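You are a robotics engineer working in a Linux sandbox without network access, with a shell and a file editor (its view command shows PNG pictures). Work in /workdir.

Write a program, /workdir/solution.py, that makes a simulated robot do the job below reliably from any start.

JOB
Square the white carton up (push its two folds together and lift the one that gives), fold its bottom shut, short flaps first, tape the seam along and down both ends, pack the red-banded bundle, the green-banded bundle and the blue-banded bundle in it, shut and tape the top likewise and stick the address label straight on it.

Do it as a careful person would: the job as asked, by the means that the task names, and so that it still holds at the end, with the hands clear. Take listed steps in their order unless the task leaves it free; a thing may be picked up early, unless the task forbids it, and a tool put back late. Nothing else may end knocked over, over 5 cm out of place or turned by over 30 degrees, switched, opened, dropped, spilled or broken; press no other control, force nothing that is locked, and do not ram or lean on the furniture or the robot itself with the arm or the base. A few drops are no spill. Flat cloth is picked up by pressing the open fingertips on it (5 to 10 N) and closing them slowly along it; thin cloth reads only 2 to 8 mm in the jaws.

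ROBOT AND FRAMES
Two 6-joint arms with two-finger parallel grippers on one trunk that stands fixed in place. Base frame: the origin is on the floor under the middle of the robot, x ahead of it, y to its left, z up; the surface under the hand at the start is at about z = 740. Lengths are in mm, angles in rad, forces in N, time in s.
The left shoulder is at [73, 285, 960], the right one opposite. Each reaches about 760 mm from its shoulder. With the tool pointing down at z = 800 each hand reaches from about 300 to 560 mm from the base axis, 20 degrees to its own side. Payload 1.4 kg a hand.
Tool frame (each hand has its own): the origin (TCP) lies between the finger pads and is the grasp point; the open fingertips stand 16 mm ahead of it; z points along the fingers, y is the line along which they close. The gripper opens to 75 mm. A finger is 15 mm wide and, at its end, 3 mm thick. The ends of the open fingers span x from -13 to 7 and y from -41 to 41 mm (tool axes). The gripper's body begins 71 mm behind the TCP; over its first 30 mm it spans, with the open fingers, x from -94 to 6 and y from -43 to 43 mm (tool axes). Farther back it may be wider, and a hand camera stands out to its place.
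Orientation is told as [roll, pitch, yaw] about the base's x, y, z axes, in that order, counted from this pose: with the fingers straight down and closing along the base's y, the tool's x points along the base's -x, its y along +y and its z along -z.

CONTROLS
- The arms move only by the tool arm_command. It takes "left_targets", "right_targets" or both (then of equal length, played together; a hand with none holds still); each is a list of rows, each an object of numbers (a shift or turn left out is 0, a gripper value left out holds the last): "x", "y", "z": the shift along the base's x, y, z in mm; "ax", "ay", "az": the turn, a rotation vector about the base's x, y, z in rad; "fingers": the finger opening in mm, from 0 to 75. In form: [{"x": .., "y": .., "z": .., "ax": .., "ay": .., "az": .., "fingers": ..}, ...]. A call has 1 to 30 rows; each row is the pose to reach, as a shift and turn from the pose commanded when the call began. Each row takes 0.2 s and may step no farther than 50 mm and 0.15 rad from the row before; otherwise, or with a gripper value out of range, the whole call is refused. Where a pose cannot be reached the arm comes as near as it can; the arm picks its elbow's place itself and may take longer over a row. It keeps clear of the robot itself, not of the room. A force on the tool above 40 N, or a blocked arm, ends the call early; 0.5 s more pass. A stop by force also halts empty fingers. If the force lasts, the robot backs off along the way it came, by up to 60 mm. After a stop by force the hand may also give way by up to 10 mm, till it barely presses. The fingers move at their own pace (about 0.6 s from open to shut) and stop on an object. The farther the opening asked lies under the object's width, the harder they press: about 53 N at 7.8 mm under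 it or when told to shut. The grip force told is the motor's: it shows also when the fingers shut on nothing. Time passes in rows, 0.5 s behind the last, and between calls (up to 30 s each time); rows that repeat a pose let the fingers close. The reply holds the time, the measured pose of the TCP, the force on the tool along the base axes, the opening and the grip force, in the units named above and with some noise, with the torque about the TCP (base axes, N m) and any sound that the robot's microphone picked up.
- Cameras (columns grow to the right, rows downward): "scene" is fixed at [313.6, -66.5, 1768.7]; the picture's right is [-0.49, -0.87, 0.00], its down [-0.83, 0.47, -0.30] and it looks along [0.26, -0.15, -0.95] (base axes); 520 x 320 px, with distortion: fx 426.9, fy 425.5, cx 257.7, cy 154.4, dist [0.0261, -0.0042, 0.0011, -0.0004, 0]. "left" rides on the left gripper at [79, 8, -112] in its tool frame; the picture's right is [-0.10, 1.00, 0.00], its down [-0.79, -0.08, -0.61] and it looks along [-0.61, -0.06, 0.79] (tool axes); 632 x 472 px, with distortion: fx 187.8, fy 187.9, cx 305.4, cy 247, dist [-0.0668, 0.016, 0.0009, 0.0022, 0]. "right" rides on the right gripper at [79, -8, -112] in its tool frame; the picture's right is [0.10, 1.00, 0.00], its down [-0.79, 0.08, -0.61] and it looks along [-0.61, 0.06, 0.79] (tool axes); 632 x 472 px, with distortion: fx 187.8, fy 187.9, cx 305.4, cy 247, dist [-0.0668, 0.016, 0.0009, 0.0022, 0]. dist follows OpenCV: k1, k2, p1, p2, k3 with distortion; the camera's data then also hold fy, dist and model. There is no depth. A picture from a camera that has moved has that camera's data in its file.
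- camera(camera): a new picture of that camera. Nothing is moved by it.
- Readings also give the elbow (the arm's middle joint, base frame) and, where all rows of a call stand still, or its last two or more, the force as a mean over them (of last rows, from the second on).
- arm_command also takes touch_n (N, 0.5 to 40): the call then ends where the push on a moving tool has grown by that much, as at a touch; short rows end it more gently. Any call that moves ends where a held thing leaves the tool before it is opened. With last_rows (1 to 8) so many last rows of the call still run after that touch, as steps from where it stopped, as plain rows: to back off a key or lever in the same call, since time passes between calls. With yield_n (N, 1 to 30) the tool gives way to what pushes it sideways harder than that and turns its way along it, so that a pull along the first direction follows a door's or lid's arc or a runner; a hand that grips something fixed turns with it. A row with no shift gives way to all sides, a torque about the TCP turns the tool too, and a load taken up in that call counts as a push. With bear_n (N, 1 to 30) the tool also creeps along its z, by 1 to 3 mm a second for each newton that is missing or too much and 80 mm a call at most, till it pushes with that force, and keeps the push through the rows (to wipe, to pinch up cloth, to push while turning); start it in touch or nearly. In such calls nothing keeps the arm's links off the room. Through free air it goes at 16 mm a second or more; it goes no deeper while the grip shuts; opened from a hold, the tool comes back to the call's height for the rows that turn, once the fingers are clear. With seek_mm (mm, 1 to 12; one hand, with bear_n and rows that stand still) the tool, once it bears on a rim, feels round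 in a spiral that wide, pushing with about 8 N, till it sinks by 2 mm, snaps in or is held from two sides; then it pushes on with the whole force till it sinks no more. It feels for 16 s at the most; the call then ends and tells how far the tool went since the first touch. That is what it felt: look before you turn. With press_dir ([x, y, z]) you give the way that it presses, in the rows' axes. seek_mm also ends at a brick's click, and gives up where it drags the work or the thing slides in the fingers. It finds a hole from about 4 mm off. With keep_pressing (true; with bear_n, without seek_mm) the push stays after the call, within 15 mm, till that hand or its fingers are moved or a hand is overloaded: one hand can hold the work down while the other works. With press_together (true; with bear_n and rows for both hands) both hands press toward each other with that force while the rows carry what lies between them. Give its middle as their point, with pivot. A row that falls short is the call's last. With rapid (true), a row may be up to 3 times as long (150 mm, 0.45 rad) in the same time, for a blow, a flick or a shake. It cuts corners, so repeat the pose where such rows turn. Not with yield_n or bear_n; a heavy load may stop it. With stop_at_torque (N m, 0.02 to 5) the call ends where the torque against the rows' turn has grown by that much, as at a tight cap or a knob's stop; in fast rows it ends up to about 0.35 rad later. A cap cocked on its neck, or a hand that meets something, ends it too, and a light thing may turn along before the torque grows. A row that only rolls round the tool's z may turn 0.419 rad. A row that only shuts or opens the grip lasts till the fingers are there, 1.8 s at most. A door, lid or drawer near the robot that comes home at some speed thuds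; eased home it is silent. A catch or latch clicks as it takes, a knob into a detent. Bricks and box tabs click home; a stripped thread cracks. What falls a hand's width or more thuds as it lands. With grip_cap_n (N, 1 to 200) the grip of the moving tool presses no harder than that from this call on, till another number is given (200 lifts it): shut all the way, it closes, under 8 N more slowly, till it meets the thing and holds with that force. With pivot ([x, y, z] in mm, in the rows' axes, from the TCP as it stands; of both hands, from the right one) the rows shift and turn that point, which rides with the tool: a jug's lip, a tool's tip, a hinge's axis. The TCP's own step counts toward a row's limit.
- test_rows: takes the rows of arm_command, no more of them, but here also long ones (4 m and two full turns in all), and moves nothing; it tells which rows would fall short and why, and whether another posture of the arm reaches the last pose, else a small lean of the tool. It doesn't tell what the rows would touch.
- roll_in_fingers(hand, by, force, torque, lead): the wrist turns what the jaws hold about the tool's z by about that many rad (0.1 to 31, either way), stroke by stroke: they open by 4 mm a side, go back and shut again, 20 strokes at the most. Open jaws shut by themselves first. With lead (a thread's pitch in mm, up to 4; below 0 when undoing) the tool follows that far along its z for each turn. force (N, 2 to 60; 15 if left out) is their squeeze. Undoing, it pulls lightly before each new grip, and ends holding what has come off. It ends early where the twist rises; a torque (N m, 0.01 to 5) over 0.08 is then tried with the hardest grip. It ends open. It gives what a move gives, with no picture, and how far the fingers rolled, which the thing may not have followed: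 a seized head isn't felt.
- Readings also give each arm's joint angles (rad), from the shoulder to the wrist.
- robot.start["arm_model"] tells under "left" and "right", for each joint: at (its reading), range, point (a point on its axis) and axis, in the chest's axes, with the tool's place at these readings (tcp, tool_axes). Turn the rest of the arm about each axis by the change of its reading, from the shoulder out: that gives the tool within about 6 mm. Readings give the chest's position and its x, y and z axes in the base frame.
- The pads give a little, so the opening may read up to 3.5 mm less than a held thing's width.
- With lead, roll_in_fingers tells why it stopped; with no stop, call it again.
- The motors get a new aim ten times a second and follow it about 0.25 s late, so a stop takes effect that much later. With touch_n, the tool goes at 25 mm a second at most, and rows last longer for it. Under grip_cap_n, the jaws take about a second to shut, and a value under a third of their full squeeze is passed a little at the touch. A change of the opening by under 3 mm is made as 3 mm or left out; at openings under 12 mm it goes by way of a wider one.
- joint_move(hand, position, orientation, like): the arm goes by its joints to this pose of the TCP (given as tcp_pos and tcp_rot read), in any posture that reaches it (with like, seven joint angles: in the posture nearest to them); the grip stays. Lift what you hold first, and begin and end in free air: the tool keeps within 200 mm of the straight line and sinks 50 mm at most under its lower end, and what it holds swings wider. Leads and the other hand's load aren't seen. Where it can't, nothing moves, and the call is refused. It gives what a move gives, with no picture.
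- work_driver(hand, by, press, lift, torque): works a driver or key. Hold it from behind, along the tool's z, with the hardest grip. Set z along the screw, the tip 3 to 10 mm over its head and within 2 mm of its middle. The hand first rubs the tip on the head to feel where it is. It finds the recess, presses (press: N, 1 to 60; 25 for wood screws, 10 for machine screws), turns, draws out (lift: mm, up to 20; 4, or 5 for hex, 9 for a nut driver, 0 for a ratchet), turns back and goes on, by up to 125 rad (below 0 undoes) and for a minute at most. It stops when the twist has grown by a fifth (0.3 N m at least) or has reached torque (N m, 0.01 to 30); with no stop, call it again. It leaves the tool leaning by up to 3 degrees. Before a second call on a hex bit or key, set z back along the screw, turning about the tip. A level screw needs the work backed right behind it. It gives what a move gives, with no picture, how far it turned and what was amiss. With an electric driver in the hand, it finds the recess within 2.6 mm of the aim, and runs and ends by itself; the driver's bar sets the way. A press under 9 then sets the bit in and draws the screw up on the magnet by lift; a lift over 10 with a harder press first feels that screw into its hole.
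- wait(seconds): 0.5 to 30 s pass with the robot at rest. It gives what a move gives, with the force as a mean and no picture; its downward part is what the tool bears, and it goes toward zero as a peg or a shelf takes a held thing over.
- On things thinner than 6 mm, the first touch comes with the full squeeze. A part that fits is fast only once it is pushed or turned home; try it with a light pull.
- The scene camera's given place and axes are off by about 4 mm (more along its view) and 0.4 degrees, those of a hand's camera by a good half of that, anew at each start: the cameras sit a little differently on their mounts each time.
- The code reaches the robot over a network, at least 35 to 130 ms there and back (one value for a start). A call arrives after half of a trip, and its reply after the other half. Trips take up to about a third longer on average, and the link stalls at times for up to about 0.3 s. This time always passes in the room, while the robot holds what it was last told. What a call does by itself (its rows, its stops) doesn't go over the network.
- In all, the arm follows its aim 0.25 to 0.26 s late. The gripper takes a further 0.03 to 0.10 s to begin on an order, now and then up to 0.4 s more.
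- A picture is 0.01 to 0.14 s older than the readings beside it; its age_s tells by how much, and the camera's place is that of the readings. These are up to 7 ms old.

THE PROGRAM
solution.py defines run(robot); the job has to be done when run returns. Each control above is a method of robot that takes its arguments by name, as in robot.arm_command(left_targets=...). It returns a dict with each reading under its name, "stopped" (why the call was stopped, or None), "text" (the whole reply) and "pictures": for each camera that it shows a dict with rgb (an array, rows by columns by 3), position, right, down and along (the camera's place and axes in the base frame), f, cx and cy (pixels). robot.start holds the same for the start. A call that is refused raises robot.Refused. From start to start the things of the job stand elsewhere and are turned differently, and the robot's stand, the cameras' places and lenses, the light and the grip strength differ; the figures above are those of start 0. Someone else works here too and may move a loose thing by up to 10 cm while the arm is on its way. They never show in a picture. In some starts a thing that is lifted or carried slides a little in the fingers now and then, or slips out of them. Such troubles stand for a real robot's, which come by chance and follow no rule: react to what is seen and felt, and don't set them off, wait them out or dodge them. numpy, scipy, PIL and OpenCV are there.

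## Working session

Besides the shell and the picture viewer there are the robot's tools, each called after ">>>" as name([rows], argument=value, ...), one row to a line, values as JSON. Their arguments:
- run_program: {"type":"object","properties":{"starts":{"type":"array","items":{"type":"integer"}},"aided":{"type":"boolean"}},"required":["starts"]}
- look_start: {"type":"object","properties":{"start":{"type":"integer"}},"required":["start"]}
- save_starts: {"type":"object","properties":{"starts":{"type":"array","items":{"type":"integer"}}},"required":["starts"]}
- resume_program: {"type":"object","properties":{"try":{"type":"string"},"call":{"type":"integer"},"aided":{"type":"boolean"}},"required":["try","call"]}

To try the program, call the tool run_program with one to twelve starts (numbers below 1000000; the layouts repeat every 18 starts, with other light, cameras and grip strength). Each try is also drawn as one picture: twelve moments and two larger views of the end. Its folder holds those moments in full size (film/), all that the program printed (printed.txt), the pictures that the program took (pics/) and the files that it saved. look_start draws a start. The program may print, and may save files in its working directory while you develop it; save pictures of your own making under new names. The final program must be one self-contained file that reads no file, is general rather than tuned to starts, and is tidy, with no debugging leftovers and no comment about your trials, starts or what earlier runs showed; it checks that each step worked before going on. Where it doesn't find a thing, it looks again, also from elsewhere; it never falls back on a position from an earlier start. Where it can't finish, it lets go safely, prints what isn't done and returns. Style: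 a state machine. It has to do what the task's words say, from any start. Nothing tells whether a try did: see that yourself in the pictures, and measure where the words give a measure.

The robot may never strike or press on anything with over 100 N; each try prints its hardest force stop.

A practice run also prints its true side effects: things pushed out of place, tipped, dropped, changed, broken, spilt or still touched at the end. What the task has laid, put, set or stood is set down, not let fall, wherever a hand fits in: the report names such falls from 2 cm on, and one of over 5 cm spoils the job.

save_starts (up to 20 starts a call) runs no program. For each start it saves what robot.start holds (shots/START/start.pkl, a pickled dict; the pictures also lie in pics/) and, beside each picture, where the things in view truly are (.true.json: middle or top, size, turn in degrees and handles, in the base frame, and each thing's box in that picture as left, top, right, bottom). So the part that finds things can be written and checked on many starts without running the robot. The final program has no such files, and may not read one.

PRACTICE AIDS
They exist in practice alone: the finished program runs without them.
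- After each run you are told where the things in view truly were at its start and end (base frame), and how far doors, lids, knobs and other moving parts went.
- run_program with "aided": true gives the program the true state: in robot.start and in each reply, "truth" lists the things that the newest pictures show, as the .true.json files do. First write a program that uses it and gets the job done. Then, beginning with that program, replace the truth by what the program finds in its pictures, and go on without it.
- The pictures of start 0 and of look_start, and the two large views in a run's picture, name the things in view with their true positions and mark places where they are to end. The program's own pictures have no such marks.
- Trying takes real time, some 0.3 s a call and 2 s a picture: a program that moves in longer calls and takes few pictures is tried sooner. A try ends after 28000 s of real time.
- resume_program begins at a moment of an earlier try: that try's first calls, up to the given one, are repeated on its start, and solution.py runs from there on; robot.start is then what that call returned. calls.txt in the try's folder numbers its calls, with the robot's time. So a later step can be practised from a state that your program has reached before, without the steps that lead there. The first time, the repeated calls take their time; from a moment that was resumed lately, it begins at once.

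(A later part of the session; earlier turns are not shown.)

```bash
cd /workdir && cat src/a_core.py src/b_body.py
```

```text
import math
from collections import Counter

import cv2
import numpy as np
from scipy.ndimage import map_coordinates, uniform_filter
from scipy.spatial.transform import Rotation

X, Y, Z = np.eye(3)
TABLE = 740.0
DEG = math.pi / 180


class Failed(Exception):
    """A step could not be done."""


# ---------------------------------------------------------------- geometry

def norm(v):
    return np.linalg.norm(v, axis=-1)


def unit(v):
    v = np.asarray(v, float)
    return v / norm(v)[..., None]


def turn(v):
    """Rotation matrix of a rotation vector (or of an array of them)."""
    return Rotation.from_rotvec(np.asarray(v, float)).as_matrix()


def turn_of(R):
    return Rotation.from_matrix(R).as_rotvec()


def about(axis, angle):
    """Rotation matrices about one unit axis."""
    K = np.array([[0, -axis[2], axis[1]], [axis[2], 0, -axis[0]], [-axis[1], axis[0], 0]], float)
    angle = np.asarray(angle, float)[..., None, None]
    return np.eye(3) + np.sin(angle) * K + (1 - np.cos(angle)) * (K @ K)


def wrap(angle):
    return (angle + math.pi) % (2 * math.pi) - math.pi


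def axes(z, x=None, y=None):
    """Rotation matrix with this z axis and, as nearly as can be, this x or y axis."""
    z = unit(z)
    if x is None:
        x = np.cross(y, z)
    x = unit(x - z * np.dot(x, z))
    return np.column_stack([x, np.cross(z, x), z])


class Pose:
    """A rigid placement; p and R may carry leading array dimensions."""

    def __init__(self, p=(0, 0, 0), R=np.eye(3)):
        self.p, self.R = np.array(p, float), np.array(R, float)
        if self.p.ndim < self.R.ndim - 1:
            self.p = self.p + np.zeros(self.R.shape[:-1])

    def __matmul__(self, other):
        return Pose(self.p + (self.R @ other.p[..., None])[..., 0], self.R @ other.R)

    def __add__(self, shift):
        return Pose(self.p + shift, self.R)

    def __getitem__(self, index):
        return Pose(self.p[index], self.R[index])

    def inverse(self):
        back = np.swapaxes(self.R, -1, -2)
        return Pose(-(back @ self.p[..., None])[..., 0], back)

    def at(self, points):
        """Points of this frame in the outer frame."""
        points = np.asarray(points, float)
        if points.ndim == 1:
            return self.R @ points + self.p
        return points @ np.swapaxes(self.R, -1, -2) + self.p[..., None, :]

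    def local(self, points):
        return (np.asarray(points, float) - self.p) @ self.R

    def nudged(self, change):
        """Shifted by change[:3] and turned by change[3:] (degrees), both in its own axes."""
        return self @ Pose(change[:3], turn(np.asarray(change[3:6]) * DEG))

    def toward(self, other, part):
        return Pose(self.p + part * (other.p - self.p), turn(part * turn_of(other.R @ self.R.T)) @ self.R)

    def gap(self, other):
        return norm(other.p - self.p), norm(turn_of(other.R @ self.R.T))


def stack(poses):
    return Pose([pose.p for pose in poses], [pose.R for pose in poses])


def join(*arrays):
    return Pose(np.concatenate([poses.p for poses in arrays]), np.concatenate([poses.R for poses in arrays]))


def placed(spot, R, point):
    """The pose in orientation R (or an array of them) that puts a point of its own on a spot."""
    return Pose(spot - R @ np.asarray(point, float), R)


def grid(*values):
    """Every combination of the values, one to a row."""
    return np.stack(np.meshgrid(*values, indexing='ij'), -1).reshape(-1, len(values)).astype(float)


def span(reach, step):
    """Values about a step apart, from -reach to reach."""
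    return np.linspace(-reach, reach, 2 * round(reach / step) + 1)


def slid(pose, change):
    """A pose shifted along the base's x and y and turned about the upright (degrees); or an array of such."""
    change = np.asarray(change, float)
    return Pose(pose.p + change[..., :3] * [1, 1, 0], about(Z, change[..., 2] * DEG) @ pose.R)


def flat_pose(x, y, yaw, z=TABLE):
    return Pose([x, y, z], about(Z, yaw))


def yaw_of(pose):
    return math.atan2(pose.R[1, 0], pose.R[0, 0])


class Block:
    """An oriented box that the arms keep clear of."""

    def __init__(self, pose, size):
        self.pose, self.half = pose, np.asarray(size, float) / 2

    def distance(self, points):
        d = np.abs(self.pose.local(points)) - self.half
        return norm(np.maximum(d, 0)) + np.minimum(d.max(-1), 0)

    def hides(self, eye, points):
        """Which of the points lie behind the block, seen from the eye."""
        origin, way = self.pose.local(eye), (points - eye) @ self.pose.R + 1e-9
        a, b = (-self.half - origin) / way, (self.half - origin) / way
        enter, leave = np.minimum(a, b).max(-1), np.maximum(a, b).min(-1)
        return (enter < leave) & (leave > 0) & (enter < 1 - 5 / norm(way))


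def block(pose, low, high):
    low, high = np.array(low, float), np.array(high, float)
    return Block(pose @ Pose((low + high) / 2), high - low)


def solve(residual, x, prior, scale, rounds=5):
    """Robust least squares; prior holds each unknown's spread about zero. Gives them and their doubt."""
    x, prior = np.array(x, float), np.asarray(prior, float)
    for k in range(rounds):
        r = residual(x)
        if k % 3 == 0:
            J = np.array([(residual(x + 0.01 * e) - r) / 0.01 for e in np.eye(len(x))]).T
        width = scale * max(1.0, 2.0 ** (rounds - 3 - k))
        weight = 1 / (width ** 2 + r ** 2)
        H = J.T @ (J * weight[:, None]) + np.diag(prior ** -2.0)
        x -= np.linalg.solve(H, J.T @ (weight * r) + x / prior ** 2)
    return x, np.sqrt(np.diag(np.linalg.inv(H)))


# ---------------------------------------------------------------- arm model

LOW = np.array([-2.583, -1.536, 0.035, -1.536, 0.035, -2.059])
HIGH = np.array([3.019, 2.059, 3.054, 1.536, 3.107, 2.059])
STIFFNESS = np.array([80, 80, 80, 10, 10, 10.0])               # N m per rad, of the joint servos
FLEX = np.array([0.08, 0.08, 0.03, 0.35, 0.35, 0.35]) * DEG    # rad per N m, unseen by the encoders
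PLAY = np.array([0, 0, 0, 0.13, 0.13, 0]) * DEG
UPPER_ARM, FOREARM, ELBOW_BEND = 264.0, math.hypot(245, 60), math.atan2(60, 245)
WRIST_TO_TOOL = np.array([44.0, 0, 166.3])
TIP = np.array([0, 0, 16.0])
READ_UPRIGHT = np.diag([-1.0, 1.0, -1.0])


def hand_balls(opening):
    """The gripper and its camera as balls (x, y, z, radius) in the tool frame."""
    balls = []
    for side in (1, -1):
        for z, xs, r in ((14, (-6, 4), 2), (5, (-13, -4, 4), 3), (-7, (-22, -9, 3), 4.5), (-21, (-32, -15, 1), 7),
                         (-37, (-46, -24, -2), 10), (-58, (-80, -55, -30, -5), 14)):
            balls += [(x, side * (opening / 2 + r), z, r) for x in xs]
        balls += [(x, side * 26, -86, 19) for x in (-77, -44, -11)]
    balls += [(x, 0, -86, 19) for x in (-77, -11)] + [(-44, 0, z, 35) for z in (-120, -155, -190)]
    balls += [(10, 0, -125, 14), (40, 0, -125, 14), (82, -9, -120, 24), (82, 9, -120, 24)]
    return np.array(balls, float)


class Arm:
    """One arm: its kinematics, what was last read from it, and how far these readings are off."""

    def __init__(self, name):
        self.name, self.side = name, 1 if name == 'left' else -1
        self.base = np.array([60.0, 300.0 * self.side, 960.0])
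        self.tool_axes = np.array([[1.0, 0, 0], [0, 0, -self.side], [0, self.side, 0]])
        self.errors = np.zeros(15)      # joint zeros (deg), base shift (mm), camera mount (mm, deg)
        self.fingers = 75.0
        self.hold()
        self.trim = np.zeros(6)
        self.q = self.read = self.sent = self.aim = self.force = self.opening = self.squeeze = self.mount = None

    def hold(self, grip=None, balls=(), weight=0.0):
        """Notes what the hand holds: the tool's pose in its frame, balls that fill it, and its weight."""
        self.load, self.held = np.reshape(balls, (-1, 4)).astype(float), 0.0 if grip is None else self.opening
        self.weight = (0.0, TIP)
        if grip is not None:
            self.load[:, :3] = grip.local(self.load[:, :3])
            self.weight = (weight, grip.local(0 * X))

    def chain(self, q):
        """Tool pose, joint places and joint axes for joint angles (or an array of them)."""
        q = np.asarray(q, float)
        R0 = about(Z, -self.side * q[..., 0])
        R1, R2, R3 = (R0 @ about(Y, q[..., 1:k].sum(-1)) for k in (2, 3, 4))
        R4 = R3 @ about(-self.side * X, q[..., 4])
        R = R4 @ about(Y, q[..., 5]) @ self.tool_axes
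        shoulder = self.base + 20 * R0[..., 0]
        elbow = shoulder + UPPER_ARM * R1[..., 2]
        wrist = elbow + R2 @ np.array([-60.0, 0, 245])
        cross = wrist + 74 * R3[..., 2]
        places = np.stack([shoulder - 20 * R0[..., 0], shoulder, elbow, wrist, cross, cross], -2)
        ways = np.stack([-self.side * R0[..., 2], R0[..., 1], R0[..., 1], R0[..., 1],
                         -self.side * R3[..., 0], R4[..., 1]], -2)
        return Pose(cross + R @ WRIST_TO_TOOL, R), places, ways

    def tool(self, q):
        return self.chain(q)[0]

    @staticmethod
    def outreach(q):
        """How far the wrist's crossing lies in front of the arm's first axis; 0 for an elbow near straight."""
        upper, fore = q[..., 1], q[..., 1] + q[..., 2] - ELBOW_BEND
        out = 20 + UPPER_ARM * np.sin(upper) + FOREARM * np.sin(fore) + 74 * np.sin(q[..., 1:4].sum(-1))
        return out * (fore - upper > 0.2)

    def joints(self, pose):
        """Joint angles for a tool pose (or an array of them), and their least room to a limit."""
        d = pose.p - pose.R @ WRIST_TO_TOOL - self.base
        heading = np.arctan2(d[..., 1], d[..., 0])
        R = about(Z, -heading) @ pose.R
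        q4 = np.arccos(np.clip(-self.side * R[..., 1, 2], -1, 1))
        pitch = np.arctan2(R[..., 0, 2], R[..., 2, 2])
        roll = about(-self.side * X, -q4) @ about(Y, -pitch) @ R @ self.tool_axes.T
        out = np.hypot(d[..., 0], d[..., 1]) - 20 - 74 * np.sin(pitch)
        up = d[..., 2] - 74 * np.cos(pitch)
        c = (out ** 2 + up ** 2 - UPPER_ARM ** 2 - FOREARM ** 2) / (2 * UPPER_ARM * FOREARM)
        bend = np.arccos(np.clip(c, -1, 1))
        q1 = np.arctan2(out, up) - np.arctan2(FOREARM * np.sin(bend), UPPER_ARM + FOREARM * np.cos(bend))
        q2 = bend + ELBOW_BEND
        q = np.stack([-self.side * heading, q1, q2, wrap(pitch - q1 - q2), q4,
                      np.arctan2(roll[..., 0, 2], roll[..., 0, 0])], -1)
        room = np.minimum(np.minimum(q - LOW, HIGH - q).min(-1), bend - 0.25 - 3 * np.maximum(c - 1, 0))
        return q, room

    def torques(self, q, force, point, moment=(0, 0, 0)):
        """Joint torques (N m) that a force at a point of the tool and a moment (N mm) give."""
        tool, places, ways = self.chain(q)
        levers = tool.at(point)[..., None, :] - places
        return (ways * (np.cross(levers, np.asarray(force)[..., None, :]) + moment)).sum(-1) / 1000

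    def sag(self, q, outside=0.0):
        """How far the links bend beyond the encoders, under their weight and outside torques."""
        tool, places, ways = self.chain(q)
        masses = ((1.24, (places[1] + places[2]) / 2), (0.85, (places[2] + places[3]) / 2),
                  (0.46, 0.3 * places[3] + 0.7 * places[4]), (0.35, tool.at([-44, 0, -160])),
                  (0.6, tool.at([-35, 0, -90])))
        torque = np.zeros(6) + outside
        for k, (mass, centre) in enumerate(masses):
            torque[:k + 2] += (ways * np.cross(centre - places, -9.81e-3 * mass * Z)).sum(-1)[:k + 2]
        return FLEX * torque + PLAY * np.tanh(torque / 0.05)

    def order(self, q, torque=0.0):
        """The joint command that holds the arm at q, carries its load and exerts these torques."""
        torque = torque + self.torques(q, self.weight[0] * Z, self.weight[1])
        return q - self.sag(q, -torque) + torque / STIFFNESS + self.trim

    def row(self, pose, fingers):
        """A row of arm_command that leads to a pose."""
        values = np.r_[pose.p - self.sent.p, turn_of(pose.R @ self.sent.R.T)]
        row = dict(zip(('x', 'y', 'z', 'ax', 'ay', 'az'), map(float, values)))
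        if fingers is not None:
            row['fingers'] = self.fingers = float(fingers)
        return row

    def bent(self):
        """The joints as read, with the bending that the present load gives."""
        strain = self.q - self.joints(self.sent)[0]
        strain -= np.clip(strain, -0.7 * DEG, 0.7 * DEG)
        return self.q + self.sag(self.q, strain * STIFFNESS)

    def true_pose(self, bent=None, errors=None):
        bent = self.bent() if bent is None else bent
        errors = self.errors if errors is None else errors
        return self.tool(bent + errors[:6] * DEG) + errors[6:9]

    def reach(self, pose):
        """The readings at which the tool truly stands at this pose, and their room to the limits."""
        q, room = self.joints(pose + -self.errors[6:9])
        q = q - self.errors[:6] * DEG
        return q, np.minimum(room, np.minimum(q - LOW, HIGH - q).min(-1))

    def balls(self, q, opening=None, load=None, as_read=False):
        """Centres and radii of balls that fill the arm and its load, for readings q."""
        errors = self.errors * (not as_read)
        tool, places, _ = self.chain(np.asarray(q) + errors[:6] * DEG)
        hand = np.vstack([hand_balls(self.fingers if opening is None else opening),
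                          self.load if load is None else load])
        links = [places[..., a, :] * (1 - t) + places[..., a + 1, :] * t
                 for a, t in ((1, 0.45), (1, 0.7), (1, 1), (2, 0.25), (2, 0.5), (2, 0.75), (2, 1), (3, 0.6))]
        centres = np.concatenate([np.stack(links, -2), tool.at(hand[:, :3])], -2) + errors[6:9]
        return centres, np.r_[42, 42, 52, 48, 44, 40, 42, 40, hand[:, 3]]


# ---------------------------------------------------------------- moving

SHELF_TOP = 856.0
SHELF = block(Pose(), (-130, -432, 815), (163, 432, SHELF_TOP))
FEET = [block(Pose(), (10, y - 45, SHELF_TOP), (125, y + 45, 930)) for y in (-300, 300)]
MAST = block(Pose(), (-125, -62, SHELF_TOP), (-16, 62, 1800))
ROW_MM, ROW_RAD = 46.0, 0.135
NEAR_TIP = np.clip(20 + 0.3 * hand_balls(0)[:, 2], 0, None)     # room that the fingers need not keep at work


def all_turns(directions=200, rolls=12):
    """Orientations spread evenly over all that there are."""
    k = np.arange(directions) + 0.5
    up, around = 1 - 2 * k / directions, k * math.pi * (3 - math.sqrt(5))
    ring = np.sqrt(1 - up ** 2)
    frames = np.array([axes(z, x=X) for z in np.column_stack([ring * np.cos(around), ring * np.sin(around), up])])
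    return (frames[:, None] @ about(Z, np.arange(rolls) * 2 * math.pi / rolls)).reshape(-1, 3, 3)


TURNS = all_turns()


def padded(radii):
    """The radii of an arm's balls with the room that the robot keeps between its arms' links."""
    return radii + np.where(radii >= 35, 24, np.where(radii >= 19, 14, 4))


class Step:
    """Where the tool is to be, the force that it is to exert at a point of it, and the opening."""

    def __init__(self, pose, push=None, fingers=None, point=TIP, moment=(0, 0, 0)):
        self.pose, self.push, self.fingers, self.point, self.moment = pose, push, fingers, point, moment


def lag(arm):
    """How far the working point of a tool stands off its aim."""
    return arm.true_pose().at(arm.aim.point) - arm.aim.pose.at(arm.aim.point)


class Body:
    """Both arms, moved in terms of where the tools truly are."""

    def __init__(self, robot):
        self.robot = robot
        self.left, self.right = Arm('left'), Arm('right')
        self.arms = (self.left, self.right)
        self.things = {}
        self.random = np.random.default_rng(1)
        self.note(robot.start)
        for arm in self.arms:
            arm.fingers = min(arm.opening, 75.0)
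            self.rebase(arm)

    def other(self, arm):
        return self.right if arm is self.left else self.left

    def note(self, reply):
        for arm in self.arms:
            if arm.name + '_tcp_pos' in reply:
                R = Rotation.from_euler('xyz', reply[arm.name + '_tcp_rot']).as_matrix() @ READ_UPRIGHT
                arm.read = Pose(reply[arm.name + '_tcp_pos'], R)
                arm.q = arm.joints(arm.read)[0]
                arm.force = np.array(reply[arm.name + '_contact_force'], float)
                arm.opening, arm.squeeze = reply[arm.name + '_opening'], reply[arm.name + '_grasp_force']
        return reply

    def rebase(self, arm):
        """Takes the pose as read for the commanded one, as the robot does after a stop."""
        arm.sent, arm.trim = arm.read, np.zeros(6)
        arm.aim = Step(arm.true_pose())

    def command(self, arm, step):
        """The joint command that brings about a step."""
        q, room = arm.reach(step.pose)
        if room < -0.03:
            raise Failed(f'the {arm.name} arm cannot reach {np.round(step.pose.p)}')
        return arm.order(q, 0.0 if step.push is None else arm.torques(q, step.push, step.point, step.moment))

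    def play(self, paths, **options):
        """Sends rows of (joint command, opening), 30 to a call. Gives the reason of a stop, or None."""
        rows = {arm: [(arm.sent, None)] for arm in paths}
        for k in range(max(map(len, paths.values()))):
            aims = {arm: path[min(k, len(path) - 1)] for arm, path in paths.items()}
            legs = {arm: (rows[arm][-1][0], arm.tool(np.clip(q, LOW, HIGH))) for arm, (q, _) in aims.items()}
            count = max(1, math.ceil(max(np.max(np.divide(a.gap(b), (49, 0.147))) for a, b in legs.values())))
            for arm, (a, b) in legs.items():
                rows[arm] += [(a.toward(b, (n + 1) / count), aims[arm][1]) for n in range(count)]
        for first in range(1, len(rows[arm]), 30):
            targets = {}
            for arm, own in rows.items():
                targets[arm.name + '_targets'] = [arm.row(*aim) for aim in own[first:first + 30]]
                arm.sent = own[first:first + 30][-1][0]
            reply = self.note(self.robot.arm_command(**targets, **options))
            stopped = reply['stopped'] or next((key for key in reply if 'out of reach' in key), None)
            if stopped:
                for arm in paths:
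                    self.rebase(arm)
            for arm in paths:
                if arm.opening < 0.7 * arm.held:
                    arm.hold()
                    raise Failed(f'something has slipped from the {arm.name} hand')
            if stopped:
                return stopped
        return None

    def follow(self, steps, speed=120.0, **options):
        """Takes one or both tools along straight lines through their steps, in time with each other."""
        paths = {arm: [] for arm in steps}
        before = {arm: (arm.aim.pose, arm.joints(arm.sent)[0]) for arm in steps}
        for k in range(max(map(len, steps.values()))):
            legs, count = {}, 1
            for arm, own in steps.items():
                step = own[min(k, len(own) - 1)]
                (start, q0), q1 = before[arm], self.command(arm, step)
                legs[arm] = (start, step, q0 - arm.reach(start)[0], q1 - arm.reach(step.pose)[0])
                for mm, rad in (start.gap(step.pose), arm.tool(q0).gap(arm.tool(q1))):
                    count = max(count, math.ceil(max(mm, 200 * rad) / min(0.2 * speed, 40)),
                                math.ceil(rad / 0.12))
                before[arm] = (step.pose, q1)
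            for arm, (start, step, extra0, extra1) in legs.items():
                for part in np.arange(1, count + 1) / count:
                    q = arm.reach(start.toward(step.pose, part))[0]
                    paths[arm].append((q + extra0 + part * (extra1 - extra0), step.fingers))
        for arm, own in steps.items():
            arm.aim = own[-1]
        stopped = self.play(paths, **options)
        if stopped and 'touch_n' not in options:
            raise Failed('a move was cut short: ' + stopped)
        return stopped

    def move(self, arm, pose, fingers=None, push=None, point=TIP, speed=120.0, **options):
        return self.follow({arm: [Step(pose, push, fingers, point)]}, speed, **options)

    def shift(self, arm, by, **options):
        return self.move(arm, arm.aim.pose + by, **options)

    def grip(self, arm, fingers, **options):
        """Opens or shuts the fingers where they are, and gives the opening reached."""
        if fingers > 0:
            arm.hold()
        self.play({arm: [(arm.joints(arm.sent)[0], fingers)] * 2}, **options)
        return arm.opening

    def settle(self, arm, within=0.8, tries=3):
        """Works off what joint friction leaves between the aim and the tool, in free air."""
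        for _ in range(tries):
            now = arm.true_pose()
            if norm(now.at(TIP) - arm.aim.pose.at(TIP)) < within:
                break
            arm.trim = np.clip(arm.trim + arm.reach(arm.aim.pose)[0] - arm.reach(now)[0], -0.04, 0.04)
            self.follow({arm: [arm.aim]})

    # ------------------------------------------------------------ finding a way

    @staticmethod
    def body_room(arm, q, opening=None, load=None):
        """The least distance of the arm at readings q from the trunk and from its own upper links."""
        centres, radii = arm.balls(q, opening, load, as_read=True)
        least = (SHELF.distance(centres[..., 3:, :]) - radii[3:] + 7 * (radii[3:] < 8)).min(-1)
        for part in (MAST, *FEET):
            least = np.minimum(least, (part.distance(centres[..., 7:, :]) - radii[7:]).min(-1) - 4)
        own = norm(centres[..., 8:, None, :] - centres[..., None, :5, :]) - radii[8:, None] - (70, 70, 52, 28, 24)
        shoulder = norm(centres[..., 8:, :] - arm.base) - radii[8:] - 75
        return np.minimum(least, np.minimum(own.min((-1, -2)), shoulder.min(-1)))

    def clearance(self, arm, q, opening=None, load=None, ignore=(), other_q=None, touching=False):
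        """The least distance of the arm at readings q from the table, the things and the robot."""
        centres, radii = arm.balls(q, opening, load)
        if touching:
            radii[8:8 + len(NEAR_TIP)] -= NEAR_TIP
        least = np.minimum((centres[..., 2] - radii).min(-1) - TABLE, self.body_room(arm, q, opening, load))
        for name, thing in self.things.items():
            if not name.startswith(tuple(ignore)):
                least = np.minimum(least, (thing.distance(centres) - radii).min(-1))
        if 'arm' not in ignore:
            other = self.other(arm)
            places = [other.q, other.joints(other.sent)[0]] if other_q is None else other_q
            spots, sizes = other.balls(np.reshape(places, (-1, 6)))
            spots, sizes = spots.reshape(-1, 3), np.tile(padded(sizes), len(spots))
            d = (centres ** 2).sum(-1)[..., None] + (spots ** 2).sum(-1) - 2 * centres @ spots.T
            least = np.minimum(least, (np.sqrt(np.maximum(d, 0)) - sizes - padded(radii)[:, None]).min((-1, -2)))
        return least

    def rate(self, arm, poses, push=None, point=TIP, **options):
        """Scores an array of poses by their room to the joint limits and to things; below 0 is unfit."""
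        q, room = arm.reach(poses)
        score = np.minimum(room / 0.15, 1)
        fit = room > 0
        if fit.any():
            parts = np.array_split(q[fit], fit.sum() // 300 + 1)
            free = np.concatenate([self.clearance(arm, part, **options) for part in parts])
            if push is not None:
                sent = q[fit] + arm.torques(q[fit], np.broadcast_to(push, poses.p.shape)[fit], point) / STIFFNESS
                free = np.minimum(free, self.body_room(arm, sent, options.get('opening')))
            score[fit] = np.minimum(score[fit], free / 20)
        return score

    @staticmethod
    def sequence(scores, turns=TURNS, stiff=0.5):
        """The numbers of the orientations, one for each array of scores, that score best and differ least."""
        fit = [np.flatnonzero(score > max(score.max() - 0.6, -0.5)) for score in scores]
        if not all(map(len, fit)):
            raise Failed('no posture fits')
        cost, came = (1 - scores[0][fit[0]]) ** 2, []
        for score, before, now in zip(scores[1:], fit, fit[1:]):
            apart = (3 - turns[now].reshape(-1, 9) @ turns[before].reshape(-1, 9).T)    # about the angle squared
            total = cost + stiff * apart * (1 + 4 * apart)
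            came.append(total.argmin(1))
            cost = total.min(1) + (1 - score[now]) ** 2
        path = [int(cost.argmin())]
        for back in came[::-1]:
            path.append(back[path[-1]])
        chosen = [among[k] for among, k in zip(fit, path[::-1])]
        return chosen, min(score[k] for score, k in zip(scores, chosen))

    def way(self, arm, goal, margin, ignore, barred):
        """Corners of a free path in joint space from the arm's aim to the goal, shunning barred postures."""
        start = arm.reach(arm.aim.pose)[0]
        ends = np.array([start, goal])
        at_ends = np.minimum(self.clearance(arm, ends, ignore=ignore) - 1, margin)
        lever = np.array([550, 550, 420, 260, 190, 120])
        least_out = min(arm.outreach(ends).min() - 20, 110)

        def free(a, b):
            q = np.linspace(a, b, int(np.abs(b - a) @ lever / 14) + 2)
            away = norm((q[:, None] - ends) * lever)
            need = np.minimum(margin, (at_ends + 0.12 * away).min(-1))
            if any((norm((q - one) * lever) < np.minimum(away.min(-1), 110)).any() for one in barred):
                return False
            return (arm.outreach(q) >= least_out).all() and all(
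                (self.clearance(arm, q[k::4], ignore=ignore) >= need[k::4]).all() for k in range(min(4, len(q))))

        if free(start, goal):
            return [start, goal]
        trees = [[(start, None)], [(goal, None)]]
        for tree, end in zip(trees, ends):
            tool = arm.tool(end)
            for retreat in (Z, -tool.R[:, 2], unit(Z - tool.R[:, 2] + 1e-6)):
                parent = 0
                for q, room in zip(*arm.joints(stack([tool + far * retreat for far in (40, 80, 130)]))):
                    if room < 0 or not free(tree[parent][0], q):
                        break
                    tree.append((q, parent))
                    parent = len(tree) - 1
        for k in range(1500):
            spread = 0.25 + k / 500
            target = np.clip(start + self.random.random() * (goal - start) + self.random.normal(0, spread, 6),
                             LOW + 0.05, HIGH - 0.05)
            target[0] = np.clip(target[0], ends[:, 0].min() - 0.5, ends[:, 0].max() + 0.5)
            joined = []
            for tree in (trees if k % 2 else trees[::-1]):
                near = int(norm((np.array([node[0] for node in tree]) - target) * lever).argmin())
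                if not joined:
                    target = tree[near][0] + (target - tree[near][0]) * min(
                        1.0, self.random.uniform(40, 200) / norm((target - tree[near][0]) * lever))
                if not free(tree[near][0], target):
                    break
                tree.append((target, near))
                joined.append(tree)
            if len(joined) == 2:
                halves = []
                for tree in trees:
                    index, half = len(tree) - 1, []
                    while index is not None:
                        half.append(tree[index][0])
                        index = tree[index][1]
                    halves.append(half)
                path = halves[0][::-1] + halves[1][1:]
                for _ in range(40):
                    i, j = sorted(self.random.integers(0, len(path) - 1, 2))
                    a, b = (path[n] + self.random.random() * (path[n + 1] - path[n]) for n in (i, j))
                    if i < j and free(a, b):
                        path[i + 1:j + 1] = [a, b]
                return path
        raise Failed(f'no free way for the {arm.name} arm')

    def travel(self, arm, pose, fingers=None, margin=18.0, ignore=(), pace=1.0):
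        """Goes to a pose through free air, around whatever is known to be in the way."""
        goal, room = arm.reach(pose)
        if room < -0.01:
            raise Failed(f'the {arm.name} arm cannot reach {np.round(pose.p)}')
        barred = []
        for _ in range(3):
            corners = self.way(arm, goal, margin + 12 * len(barred), ignore, barred)
            dense = np.vstack([np.linspace(a, b, int(np.abs(b - a).max() / 0.004) + 2)
                               for a, b in zip(corners, corners[1:])])
            if not self.run_along(arm, dense, fingers, pace):
                arm.aim = Step(pose)
                return
            barred.append(arm.q)
            reached = int(norm(dense - arm.q).argmin())
            self.run_along(arm, dense[max(reached - 45, 0):reached + 1][::-1], None, pace)
        raise Failed(f'the {arm.name} arm is stopped on its way')

    def run_along(self, arm, dense, fingers, pace):
        """Plays a densely given path in joint space, easing in and out."""
        tools = arm.tool(np.vstack([dense[:1], dense]))
        angles = norm(turn_of(tools.R[1:] @ np.swapaxes(tools.R[:-1], -1, -2)))
        rows = np.cumsum(np.maximum(norm(np.diff(tools.p, axis=0)) / ROW_MM, angles / ROW_RAD)) / pace
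        marks = np.linspace(0, rows[-1], math.ceil(rows[-1]) + 1)
        marks = np.r_[marks[min(1, len(marks) - 1)] / 2, marks[1:-1], max(rows[-1] - 0.2, 0), rows[-1]]
        arm.trim, arm.aim = np.zeros(6), Step(arm.true_pose(dense[-1]))
        path = [dense[min(np.searchsorted(rows, mark), len(dense) - 1)] for mark in np.sort(marks)]
        return self.play({arm: [(arm.order(q), fingers) for q in path]})
```

```bash
cd /workdir && cat src/c_see.py src/d_carton.py
```

```text
# ---------------------------------------------------------------- seeing

def whiteness(rgb):
    return rgb.min(-1) / 80


def hues(rgb):
    """How much redder, and how much bluer, than green each pixel is."""
    logs = np.log(rgb + 10)
    return logs[..., 0] - logs[..., 1], logs[..., 2] - logs[..., 1]


def unlettered(values):
    """Fills in the thin white lettering on a coloured ground."""
    return cv2.morphologyEx(values, cv2.MORPH_CLOSE, np.ones((5, 5)))


def redness(rgb):
    red, blue = hues(rgb)
    return unlettered(np.maximum(red + 0.35 * np.minimum(blue, 0), 0.15))


def greenness(rgb):
    red, blue = hues(rgb)
    return unlettered(1.5 * np.maximum(-red - np.maximum(blue, 0), -0.1))


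def blueness(rgb):
    return unlettered(np.maximum(-warmth(rgb), -0.2))


def warmth(rgb):
    red, blue = hues(rgb)
    return red - blue


def middle(values):
    """The median of those values that are known; NaN if there are too few."""
    values = np.ravel(values)
    return np.median(values[np.isfinite(values)]) if np.isfinite(values).sum() > 2 else np.nan


def mount_of(arm, picture):
    """The camera's pose in the tool frame."""
    return arm.read.inverse() @ Pose(picture['position'], axes(picture['along'], x=np.array(picture['right'])))


class Shot:
    """A picture from a hand's camera, freed of its distortion, with the robot itself blanked out."""

    def __init__(self, body, arm, picture):
        self.arm, self.bent, self.mount, self.layers = arm, arm.bent(), mount_of(arm, picture), {}
        lens = np.array([[picture['f'], 0, picture['cx']], [0, picture['fy'], picture['cy']], [0, 0, 1]])
        self.lens = lens + [[0, 0, 24], [0, 0, 16], [0, 0, 0]]
        height, width = picture['rgb'].shape[:2]
        self.size = (width + 48, height + 32)
        u, v = cv2.initUndistortRectifyMap(lens, np.array(picture['dist'], float), None, self.lens, self.size,
                                           cv2.CV_32FC1)
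        self.rgb = cv2.remap(picture['rgb'], u, v, cv2.INTER_CUBIC, borderMode=cv2.BORDER_REPLICATE)
        self.blank = (u < 2) | (u > width - 3) | (v < 2) | (v > height - 3) | self.robot_in_view(body)
        self.blank[[0, -1]] = self.blank[:, [0, -1]] = True

    def robot_in_view(self, body):
        camera = self.camera()
        rows, columns = (np.arange(1.5, n, 4) for n in self.size[::-1])
        rays = unit(grid(rows, columns, [1])[:, [1, 0, 2]] @ np.linalg.inv(self.lens).T)
        covered = np.zeros(len(rays), bool)
        for arm in body.arms:
            centres, radii = arm.balls(arm.q, arm.opening)
            centres, radii = camera.local(centres), radii + (4 if arm is self.arm else 10)
            apart = norm(centres)
            far = apart > radii + 26
            covered |= (rays @ centres[far].T > np.sqrt(apart[far] ** 2 - radii[far] ** 2)).any(-1)
        return cv2.resize(covered.reshape(len(rows), -1).astype(np.uint8), self.size) > 0

    def camera(self, errors=None):
        errors = self.arm.errors if errors is None else errors
        return (self.arm.true_pose(self.bent, errors) @ self.mount).nudged(errors[9:])

    def pixels(self, local):
        """Pixels of points in the camera's frame; those behind it come out far outside the picture."""
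        depth = np.maximum(local[..., 2:], 1e-3)
        return local[..., :2] / depth * np.diag(self.lens)[:2] + self.lens[:2, 2]

    def layer(self, colour, blur):
        """A measure of colour at each pixel; NaN where the picture is blank."""
        if (colour, blur) not in self.layers:
            values = colour(cv2.GaussianBlur(self.rgb.astype(np.float32), (0, 0), 0.6))
            self.layers[colour, blur] = np.where(self.blank, np.nan, cv2.GaussianBlur(values, (0, 0), blur or 0.1))
        return self.layers[colour, blur]

    def pick(self, colour, pixels, blur=1):
        u, v = (np.clip(pixels[..., k] + 0.5, 0, self.size[k] - 1).astype(np.int32) for k in (0, 1))
        return self.layer(colour, blur)[v, u]

    def colour_at(self, colour, points, blocks=()):
        """The colour at which points show; NaN where they are hidden."""
        camera = self.camera()
        values = self.pick(colour, self.pixels(camera.local(points)))
        for thing in (SHELF, *blocks):
            values[thing.hides(camera.p, points)] = np.nan
        return values

    def trace(self, outline, camera):
        """Where the points of an outline show, and the outward normals of their edges in the picture."""
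        at, ahead, beside = (self.pixels(camera.local(outline.points + d)) for d in (0, outline.along, outline.out))
        normal = unit((ahead - at)[:, ::-1] * [1, -1] + 1e-9)
        return at, normal * np.sign(((beside - at) * normal).sum(-1))[:, None]

    def edges(self, outline, camera, radius, blocks=()):
        """Seeks the steepest fall of colour across an outline, within a radius in pixels.

        Gives the numbers of the points for which one is found, its pixels and normals, and how many were in view.
        """
        at, normal = self.trace(outline, camera)
        shown = outline.faces(camera.p) & np.isfinite(self.pick(outline.colour, at, 0))
        for thing in (SHELF, *blocks):
            shown &= ~thing.hides(camera.p, outline.points)
        index, steps = np.flatnonzero(shown), span(radius + 0.75, 0.25)
        line = at[index, None] + steps[:, None] * normal[index, None]
        values = map_coordinates(self.layer(outline.colour, 0), [line[..., 1], line[..., 0]], order=1, cval=np.nan)
        fall, steps = np.nan_to_num(values[:, :-6] - values[:, 6:]), steps[3:-3]
        peak, top = fall.argmax(1), fall.max(1)
        weight = np.clip(fall - 0.7 * top[:, None], 0, None) * (np.abs(steps - steps[peak][:, None]) < 2)
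        found = at[index] + ((weight * steps).sum(1) / (weight.sum(1) + 1e-9))[:, None] * normal[index]
        good = (top > 0.14) & (peak > 0) & (peak < len(steps) - 1)
        return index[good], found[good], normal[index[good]], len(index)


class Outline:
    """Points on the edges at which a colour falls off.

    Each comes with the way along its edge, the way out of its face, that face's normal, and the normal of
    a like face across the edge (or zero), which has to be turned away for the edge to show.
    """

    def __init__(self, colour, rows):
        self.colour, self.rows = colour, np.reshape(rows, (-1, 5, 3))
        self.points, self.along, self.out, self.face, self.across = self.rows.transpose(1, 0, 2)

    def __add__(self, other):
        return Outline(self.colour, np.vstack([self.rows, other.rows]))

    def __getitem__(self, index):
        return Outline(self.colour, self.rows[index])

    def at(self, pose):
        rows = self.rows @ pose.R.T
        rows[:, 0] += pose.p
        return Outline(self.colour, rows)

    def beside(self, normal):
        """The same edges with a like face of this normal across them."""
        rows = self.rows.copy()
        rows[:, 4] = normal
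        return Outline(self.colour, rows)

    def faces(self, eye):
        """Which points are turned so that they show from an eye (or an array of eyes)."""
        return ((eye @ self.face.T > (self.points * self.face).sum(-1))
                & (eye @ self.across.T <= (self.points * self.across).sum(-1)))


def edge(a, b, out, face=Z, across=(0, 0, 0), spacing=5.0):
    """The rows of an outline for one straight edge."""
    a, b = np.array(a, float), np.array(b, float)
    count = max(1, round(norm(b - a) / spacing) - 1)
    return [(a + (b - a) * (k + 1) / (count + 1), unit(b - a), out, face, across) for k in range(count)]


def rectangle(low, high, z, spacing=5.0):
    """The rows of an outline for a level rectangle."""
    (x0, y0), (x1, y1) = low, high
    return [row for a, b, out in (((x0, y0), (x1, y0), -Y), ((x1, y0), (x1, y1), X), ((x1, y1), (x0, y1), Y),
                                  ((x0, y1), (x0, y0), -X)) for row in edge((*a, z), (*b, z), out, spacing=spacing)]


def support(shots, outline, poses, gap):
    """How much the colour falls across an outline, from a gap inside to a gap outside, at each of the poses."""
    total = np.zeros(len(poses.p))
    pairs = np.vstack([outline.points - gap * outline.out, outline.points + gap * outline.out])
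    for shot in shots:
        seen = shot.camera().inverse() @ poses
        blur = int(np.clip(0.6 * gap * shot.lens[0, 0] / np.median(norm(seen.at(pairs.mean(0)))), 1, 5))
        for part in np.array_split(np.arange(len(total)), len(total) * len(pairs) // 200000 + 1):
            inner, outer = np.split(shot.pick(outline.colour, shot.pixels(seen[part].at(pairs)), blur), 2, -1)
            shown = outline.faces(seen[part].inverse().p)
            total[part] += np.nansum(np.clip(inner - outer, -0.4, 0.7) * shown, -1)
    return total


def search(shots, outline, pose, reach, swing, step, pull=0.0):
    """The pose with the most support for an outline, within a reach (x, y) and a swing (degrees) of a first one.

    Pull is the support that the square of the distance from the first one costs.
    """
    per_mm = 1.3 / DEG / norm(outline.points[:, :2]).max()
    changes = grid(*(span(r, step) for r in np.broadcast_to(reach, 2)), span(swing, step * per_mm))
    thinned = outline[np.unique(np.linspace(0, len(outline.points) - 1, max(40, 2000000 // len(changes))).astype(int))]
    scores = support(shots, thinned, slid(pose, changes), 0.8 * step) - pull * norm(changes[:, :2]) ** 2
    while step > 2.5:
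        step /= 2
        near = grid(*[(-step, 0, step)] * 3) * [1, 1, per_mm * (swing > 0)]
        changes = np.unique(np.round((changes[np.argsort(-scores)[:16], None] + near).reshape(-1, 3), 3), axis=0)
        scores = support(shots, outline, slid(pose, changes), max(step, 2.5)) - pull * norm(changes[:, :2]) ** 2
    return slid(pose, changes[scores.argmax()])


def fit(shots, model, spread, blocks=(), radii=(5, 3, 2)):
    """Fits the unknowns of a model, which gives an outline for them, to the edges in pictures.

    Gives the unknowns, their doubt, and the part of the outline in view that lies on an edge.
    """
    x, cameras = np.zeros(len(spread)), [shot.camera() for shot in shots]
    for radius in radii:
        outline = model(x)
        marks = [shot.edges(outline, camera, radius, blocks) for shot, camera in zip(shots, cameras)]

        def misfit(unknowns):
            points = model(unknowns).points
            return np.concatenate([((shot.pixels(camera.local(points[index])) - found) * normal).sum(-1)
                                   for shot, camera, (index, found, normal, _) in zip(shots, cameras, marks)])

        x, doubt = solve(misfit, x, spread, max(0.6, radius / 5), 4)
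    return x, doubt, (np.abs(misfit(x)) < 1.3).sum() / max(sum(mark[3] for mark in marks), 20)


def locate(shots, outline, pose, reach, swing, step, blocks=(), rise=0.01):
    """Seeks a rigid thing that lies level. Gives its pose and how much of it was found, 0 if too little.

    Rise is the doubt about its height, as the arm that carries the camera sees it.
    """
    pose = search(shots, outline, pose, reach, swing, step)
    x, doubt, part = fit(shots, lambda x: outline.at(slid(pose, x[:3]) + x[3] * Z), (8, 8, 6, rise), blocks)
    return slid(pose, x[:3]) + x[3] * Z, part * (doubt[:3].max() < 2 + rise / 3)


def sighting(shot, outline):
    """Lays an outline on a picture whose camera may be some degrees off; gives the edges found, or None."""
    camera = shot.camera()
    change = grid([0], [0], [0], span(7.2, 1.2), span(7.2, 1.2), span(5, 2.5))
    turned = Pose(camera.p, camera.R @ turn(change[:, 3:] * DEG))
    change = change[support([shot], outline[::2], camera @ turned.inverse(), 5).argmax()]
    for radius in (8, 5, 3, 2):
        index, found, normal, shown = shot.edges(outline, camera.nudged(change), radius)
        if len(index) < max(40, 0.45 * shown):
            return None

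        def misfit(x):
            return ((shot.pixels(camera.nudged(x).local(outline.points[index])) - found) * normal).sum(-1)

        change = solve(misfit, change, [15] * 3 + [4] * 3, max(0.4, radius / 6), 4)[0]
    return (shot, index, found, normal) if np.median(np.abs(misfit(change))) < 0.5 else None


def calibrate(sightings, outline, pose):
    """Finds the errors of the arms, and the pose of a thing on the table, from its outline in many pictures."""
    arms = list({shot.arm: None for shot, *_ in sightings})

    def misfit(x):
        points, parts = slid(pose, x[:3]).at(outline.points), []
        for shot, index, found, normal in sightings:
            camera = shot.camera(x[3:].reshape(-1, 15)[arms.index(shot.arm)])
            parts.append(((shot.pixels(camera.local(points[index[::2]])) - found[::2]) * normal[::2]).sum(-1))
        return np.concatenate(parts)

    spread = np.array([40, 40, 8] + ([1.5] * 6 + [12, 4, 2] + [2.5] * 3 + [0.2] * 3) * len(arms)) / 1.5
    x = solve(misfit, np.zeros(len(spread)), spread, 0.4, 9)[0]
    for arm, errors in zip(arms, x[3:].reshape(-1, 15)):
        arm.errors = errors
    return slid(pose, x[:3]), np.median(np.abs(misfit(x)))


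# ---------------------------------------------------------------- the carton

HALF = np.array([110.0, 75.0, 50.5])    # inner half sizes; x along the seam, z toward the top flaps
BOARD, FLAP = 3.0, 77.0
SIDES = {'left': -X, 'right': X, 'front': -Y, 'back': Y}
SHORT, LONG = ('left', 'right'), ('front', 'back')
TOP, BOTTOM = 1, -1
ON_FLAPS, ON_BOTTOM = TABLE + HALF[2] + FLAP, TABLE + HALF[2] + BOARD    # the height of its middle as it stands


def half_width(side):
    return HALF[1] if side in SHORT else HALF[0]


def cut_edges(width):
    """The three cut edges of both faces of a flap, and the far side of the brown strip on its free edge."""
    rows = []
    for z, face in ((BOARD, Z), (0, -Z)):
        rows += edge((-width, FLAP, z), (width, FLAP, z), Y, face, spacing=7)
        rows += edge((-width, FLAP, z), (width, FLAP, z), -face, Y, face, spacing=10)
        for s in (1, -1):
            rows += edge((s * width, 0, z), (s * width, FLAP, z), s * X, face, spacing=7)
    return Outline(whiteness, rows)


CUT_EDGES = {side: cut_edges(half_width(side) - 2.4) for side in SIDES}
CREASES = {(side, s): Outline(whiteness, edge((-half_width(side), s, BOARD), (half_width(side), s, BOARD), s * Y,
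                                              spacing=7)) for side in SIDES for s in (1, -1)}
CORNERS = {(side, s): Outline(whiteness, edge((s * (half_width(side) + 1), -48, BOARD),
                                              (s * (half_width(side) + 1), 48, BOARD), s * X, spacing=7))
           for side in SIDES for s in (1, -1)}


class Carton:
    """The opened carton: its pose, how far it is out of square, and how far each flap is folded in."""

    def __init__(self, pose, skew=0.0, angles=None):
        self.pose, self.skew = pose, skew
        self.angles = {(side, end): 0.0 for side in SIDES for end in (TOP, BOTTOM)} | (angles or {})

    @property
    def taped(self):
        return self.angles['front', BOTTOM] > 1

    @property
    def lid(self):
        """The frame in the middle of the opening at its top, under the long flaps when they are shut."""
        return self.pose @ Pose(HALF[2] * Z)

    def at(self, pose):
        return Carton(pose, self.skew, self.angles)

    def folded(self, angles):
        return Carton(self.pose, self.skew, self.angles | angles)

    def righted(self):
        """The standing carton with its sides and ends renamed, so that its top is up and its left is to the left."""
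        carton = self
        for axis, wrong in ((X, self.pose.R[2, 2] < 0), (Z, self.pose.R[1, 0] > 0)):
            if wrong:
                R = about(axis, math.pi)
                names = {side: max(SIDES, key=lambda other: SIDES[other] @ R @ SIDES[side]) for side in SIDES}
                angles = {(names[side], end * round(R[2, 2])): angle for (side, end), angle in carton.angles.items()}
                carton = Carton(carton.pose @ Pose(R=R), carton.skew * R[2, 2], angles)
        return carton

    def wall(self, side, end=TOP):
        """The frame in the middle of a wall's inner face: y toward one end, z outward."""
        n, leaning = SIDES[side], about(Z, self.skew) @ SIDES[side]
        middle, out = (n * HALF[0], leaning) if side in SHORT else (leaning * HALF[1], n)
        return self.pose @ Pose(middle, axes(out, y=end * Z))

    def flap(self, side, end, angle=None):
        """The frame in the middle of a flap's crease: y toward its free edge, z out of its outer face."""
        angle = self.angles[side, end] if angle is None else angle
        return self.wall(side, end) @ Pose([0, 46.5 if side in SHORT else 50.5, 0], about(X, -angle))

    def blocks(self):
        parts = {}
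        for side in SIDES:
            width = half_width(side)
            parts[f'carton {side} wall'] = block(self.wall(side), (-width, -50.5, 0), (width, 50.5, BOARD))
            for end in (TOP, BOTTOM):
                parts[f'carton {side} flap {end}'] = block(self.flap(side, end), (3 - width, 0, 0),
                                                           (width - 3, FLAP, BOARD))
        return parts

    def balls(self):
        spots = [part.pose.at(grid(span(part.half[0] - 4, 40), span(part.half[1] - 4, 40), [0]))
                 for part in self.blocks().values()]
        return np.insert(np.vstack(spots), 3, 5, 1)

    def outline(self, without=()):
        """The edges at which the white board may stand out from what lies behind it."""
        walls, parts = {side: self.wall(side) for side in SIDES}, []
        for side, wall in walls.items():
            for s in (1, -1):
                neighbour = max(walls.values(), key=lambda other: s * other.R[:, 2] @ wall.R[:, 0])
                parts.append(CORNERS[side, s].at(wall).beside(neighbour.R[:, 2]))
            for end in (end for end in (TOP, BOTTOM) if (side, end) not in without):
                flap = self.flap(side, end)
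                parts += [CUT_EDGES[side].at(flap), CREASES[side, -1].at(flap).beside(wall.R[:, 2]),
                          CREASES[side, 1].at(self.flap(side, end, 0)).beside(flap.R[:, 2])]
        return Outline(whiteness, np.vstack([part.rows for part in parts]))


def flap_angle(shot, carton, side, angles):
    """The one of some angles at which the edges of a top flap show best."""
    walls, edges = [part for name, part in carton.blocks().items() if f'{side} flap {TOP}' not in name], CUT_EDGES[side]
    flaps = carton.flap(side, TOP, angles)
    inner, outer = (shot.colour_at(whiteness, flaps.at(edges.points + gap * edges.out), walls) for gap in (-2.5, 2.5))
    shown = edges.faces(flaps.inverse().at(shot.camera().p))
    return angles[np.nansum(np.clip(inner - outer, -0.4, 0.7) * shown, -1).argmax()]


def locate_carton(shot, carton, reach, loose=None, rise=0.01, blocks=()):
    """Seeks the carton near where it was; loose gives the range of angles of those top flaps that have moved.

    Gives the carton and how much of it was found, 0 if too little.
    """
    loose, guesses = loose or {}, []
    slack = 0 if carton.taped or reach < 25 else 12
    for skew in carton.skew + span(slack, 4) * DEG:
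        firm = Carton(Pose(), skew, carton.angles).outline([(side, TOP) for side in loose])
        points, eye = carton.pose.at(firm.points), shot.camera().p
        firm = firm[~np.any([part.hides(eye, points) for part in (*carton.blocks().values(), *blocks)], 0)]
        pose = search([shot], firm, carton.pose, reach, reach / 4, min(reach / 3, 10), 12 / reach ** 2)
        guesses.append((support([shot], firm, stack([pose]), 2.5)[0], Carton(pose, skew, carton.angles)))
    carton = max(guesses, key=lambda guess: guess[0])[1]
    for side, ends in loose.items():
        carton = carton.folded({(side, TOP): flap_angle(shot, carton, side, np.arange(*ends, 1.5) * DEG)})

    def model(x):
        angles = {(side, TOP): carton.angles[side, TOP] + change * DEG for side, change in zip(SIDES, x[5:])}
        return Carton(slid(carton.pose, x[:3]) + x[3] * Z, carton.skew + x[4] * DEG, carton.angles | angles)

    spread = [8, 8, 3, rise, 0.01 if carton.taped else 0.5 + slack / 8] + [4 if side in loose else 0.7 for side in SIDES]
    x, doubt, part = fit([shot], lambda x: model(x).outline(), spread, (*carton.blocks().values(), *blocks), (5, 3, 2, 2))
    return model(x), part * (doubt[:3].max() < 1.5 + rise / 3)
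```

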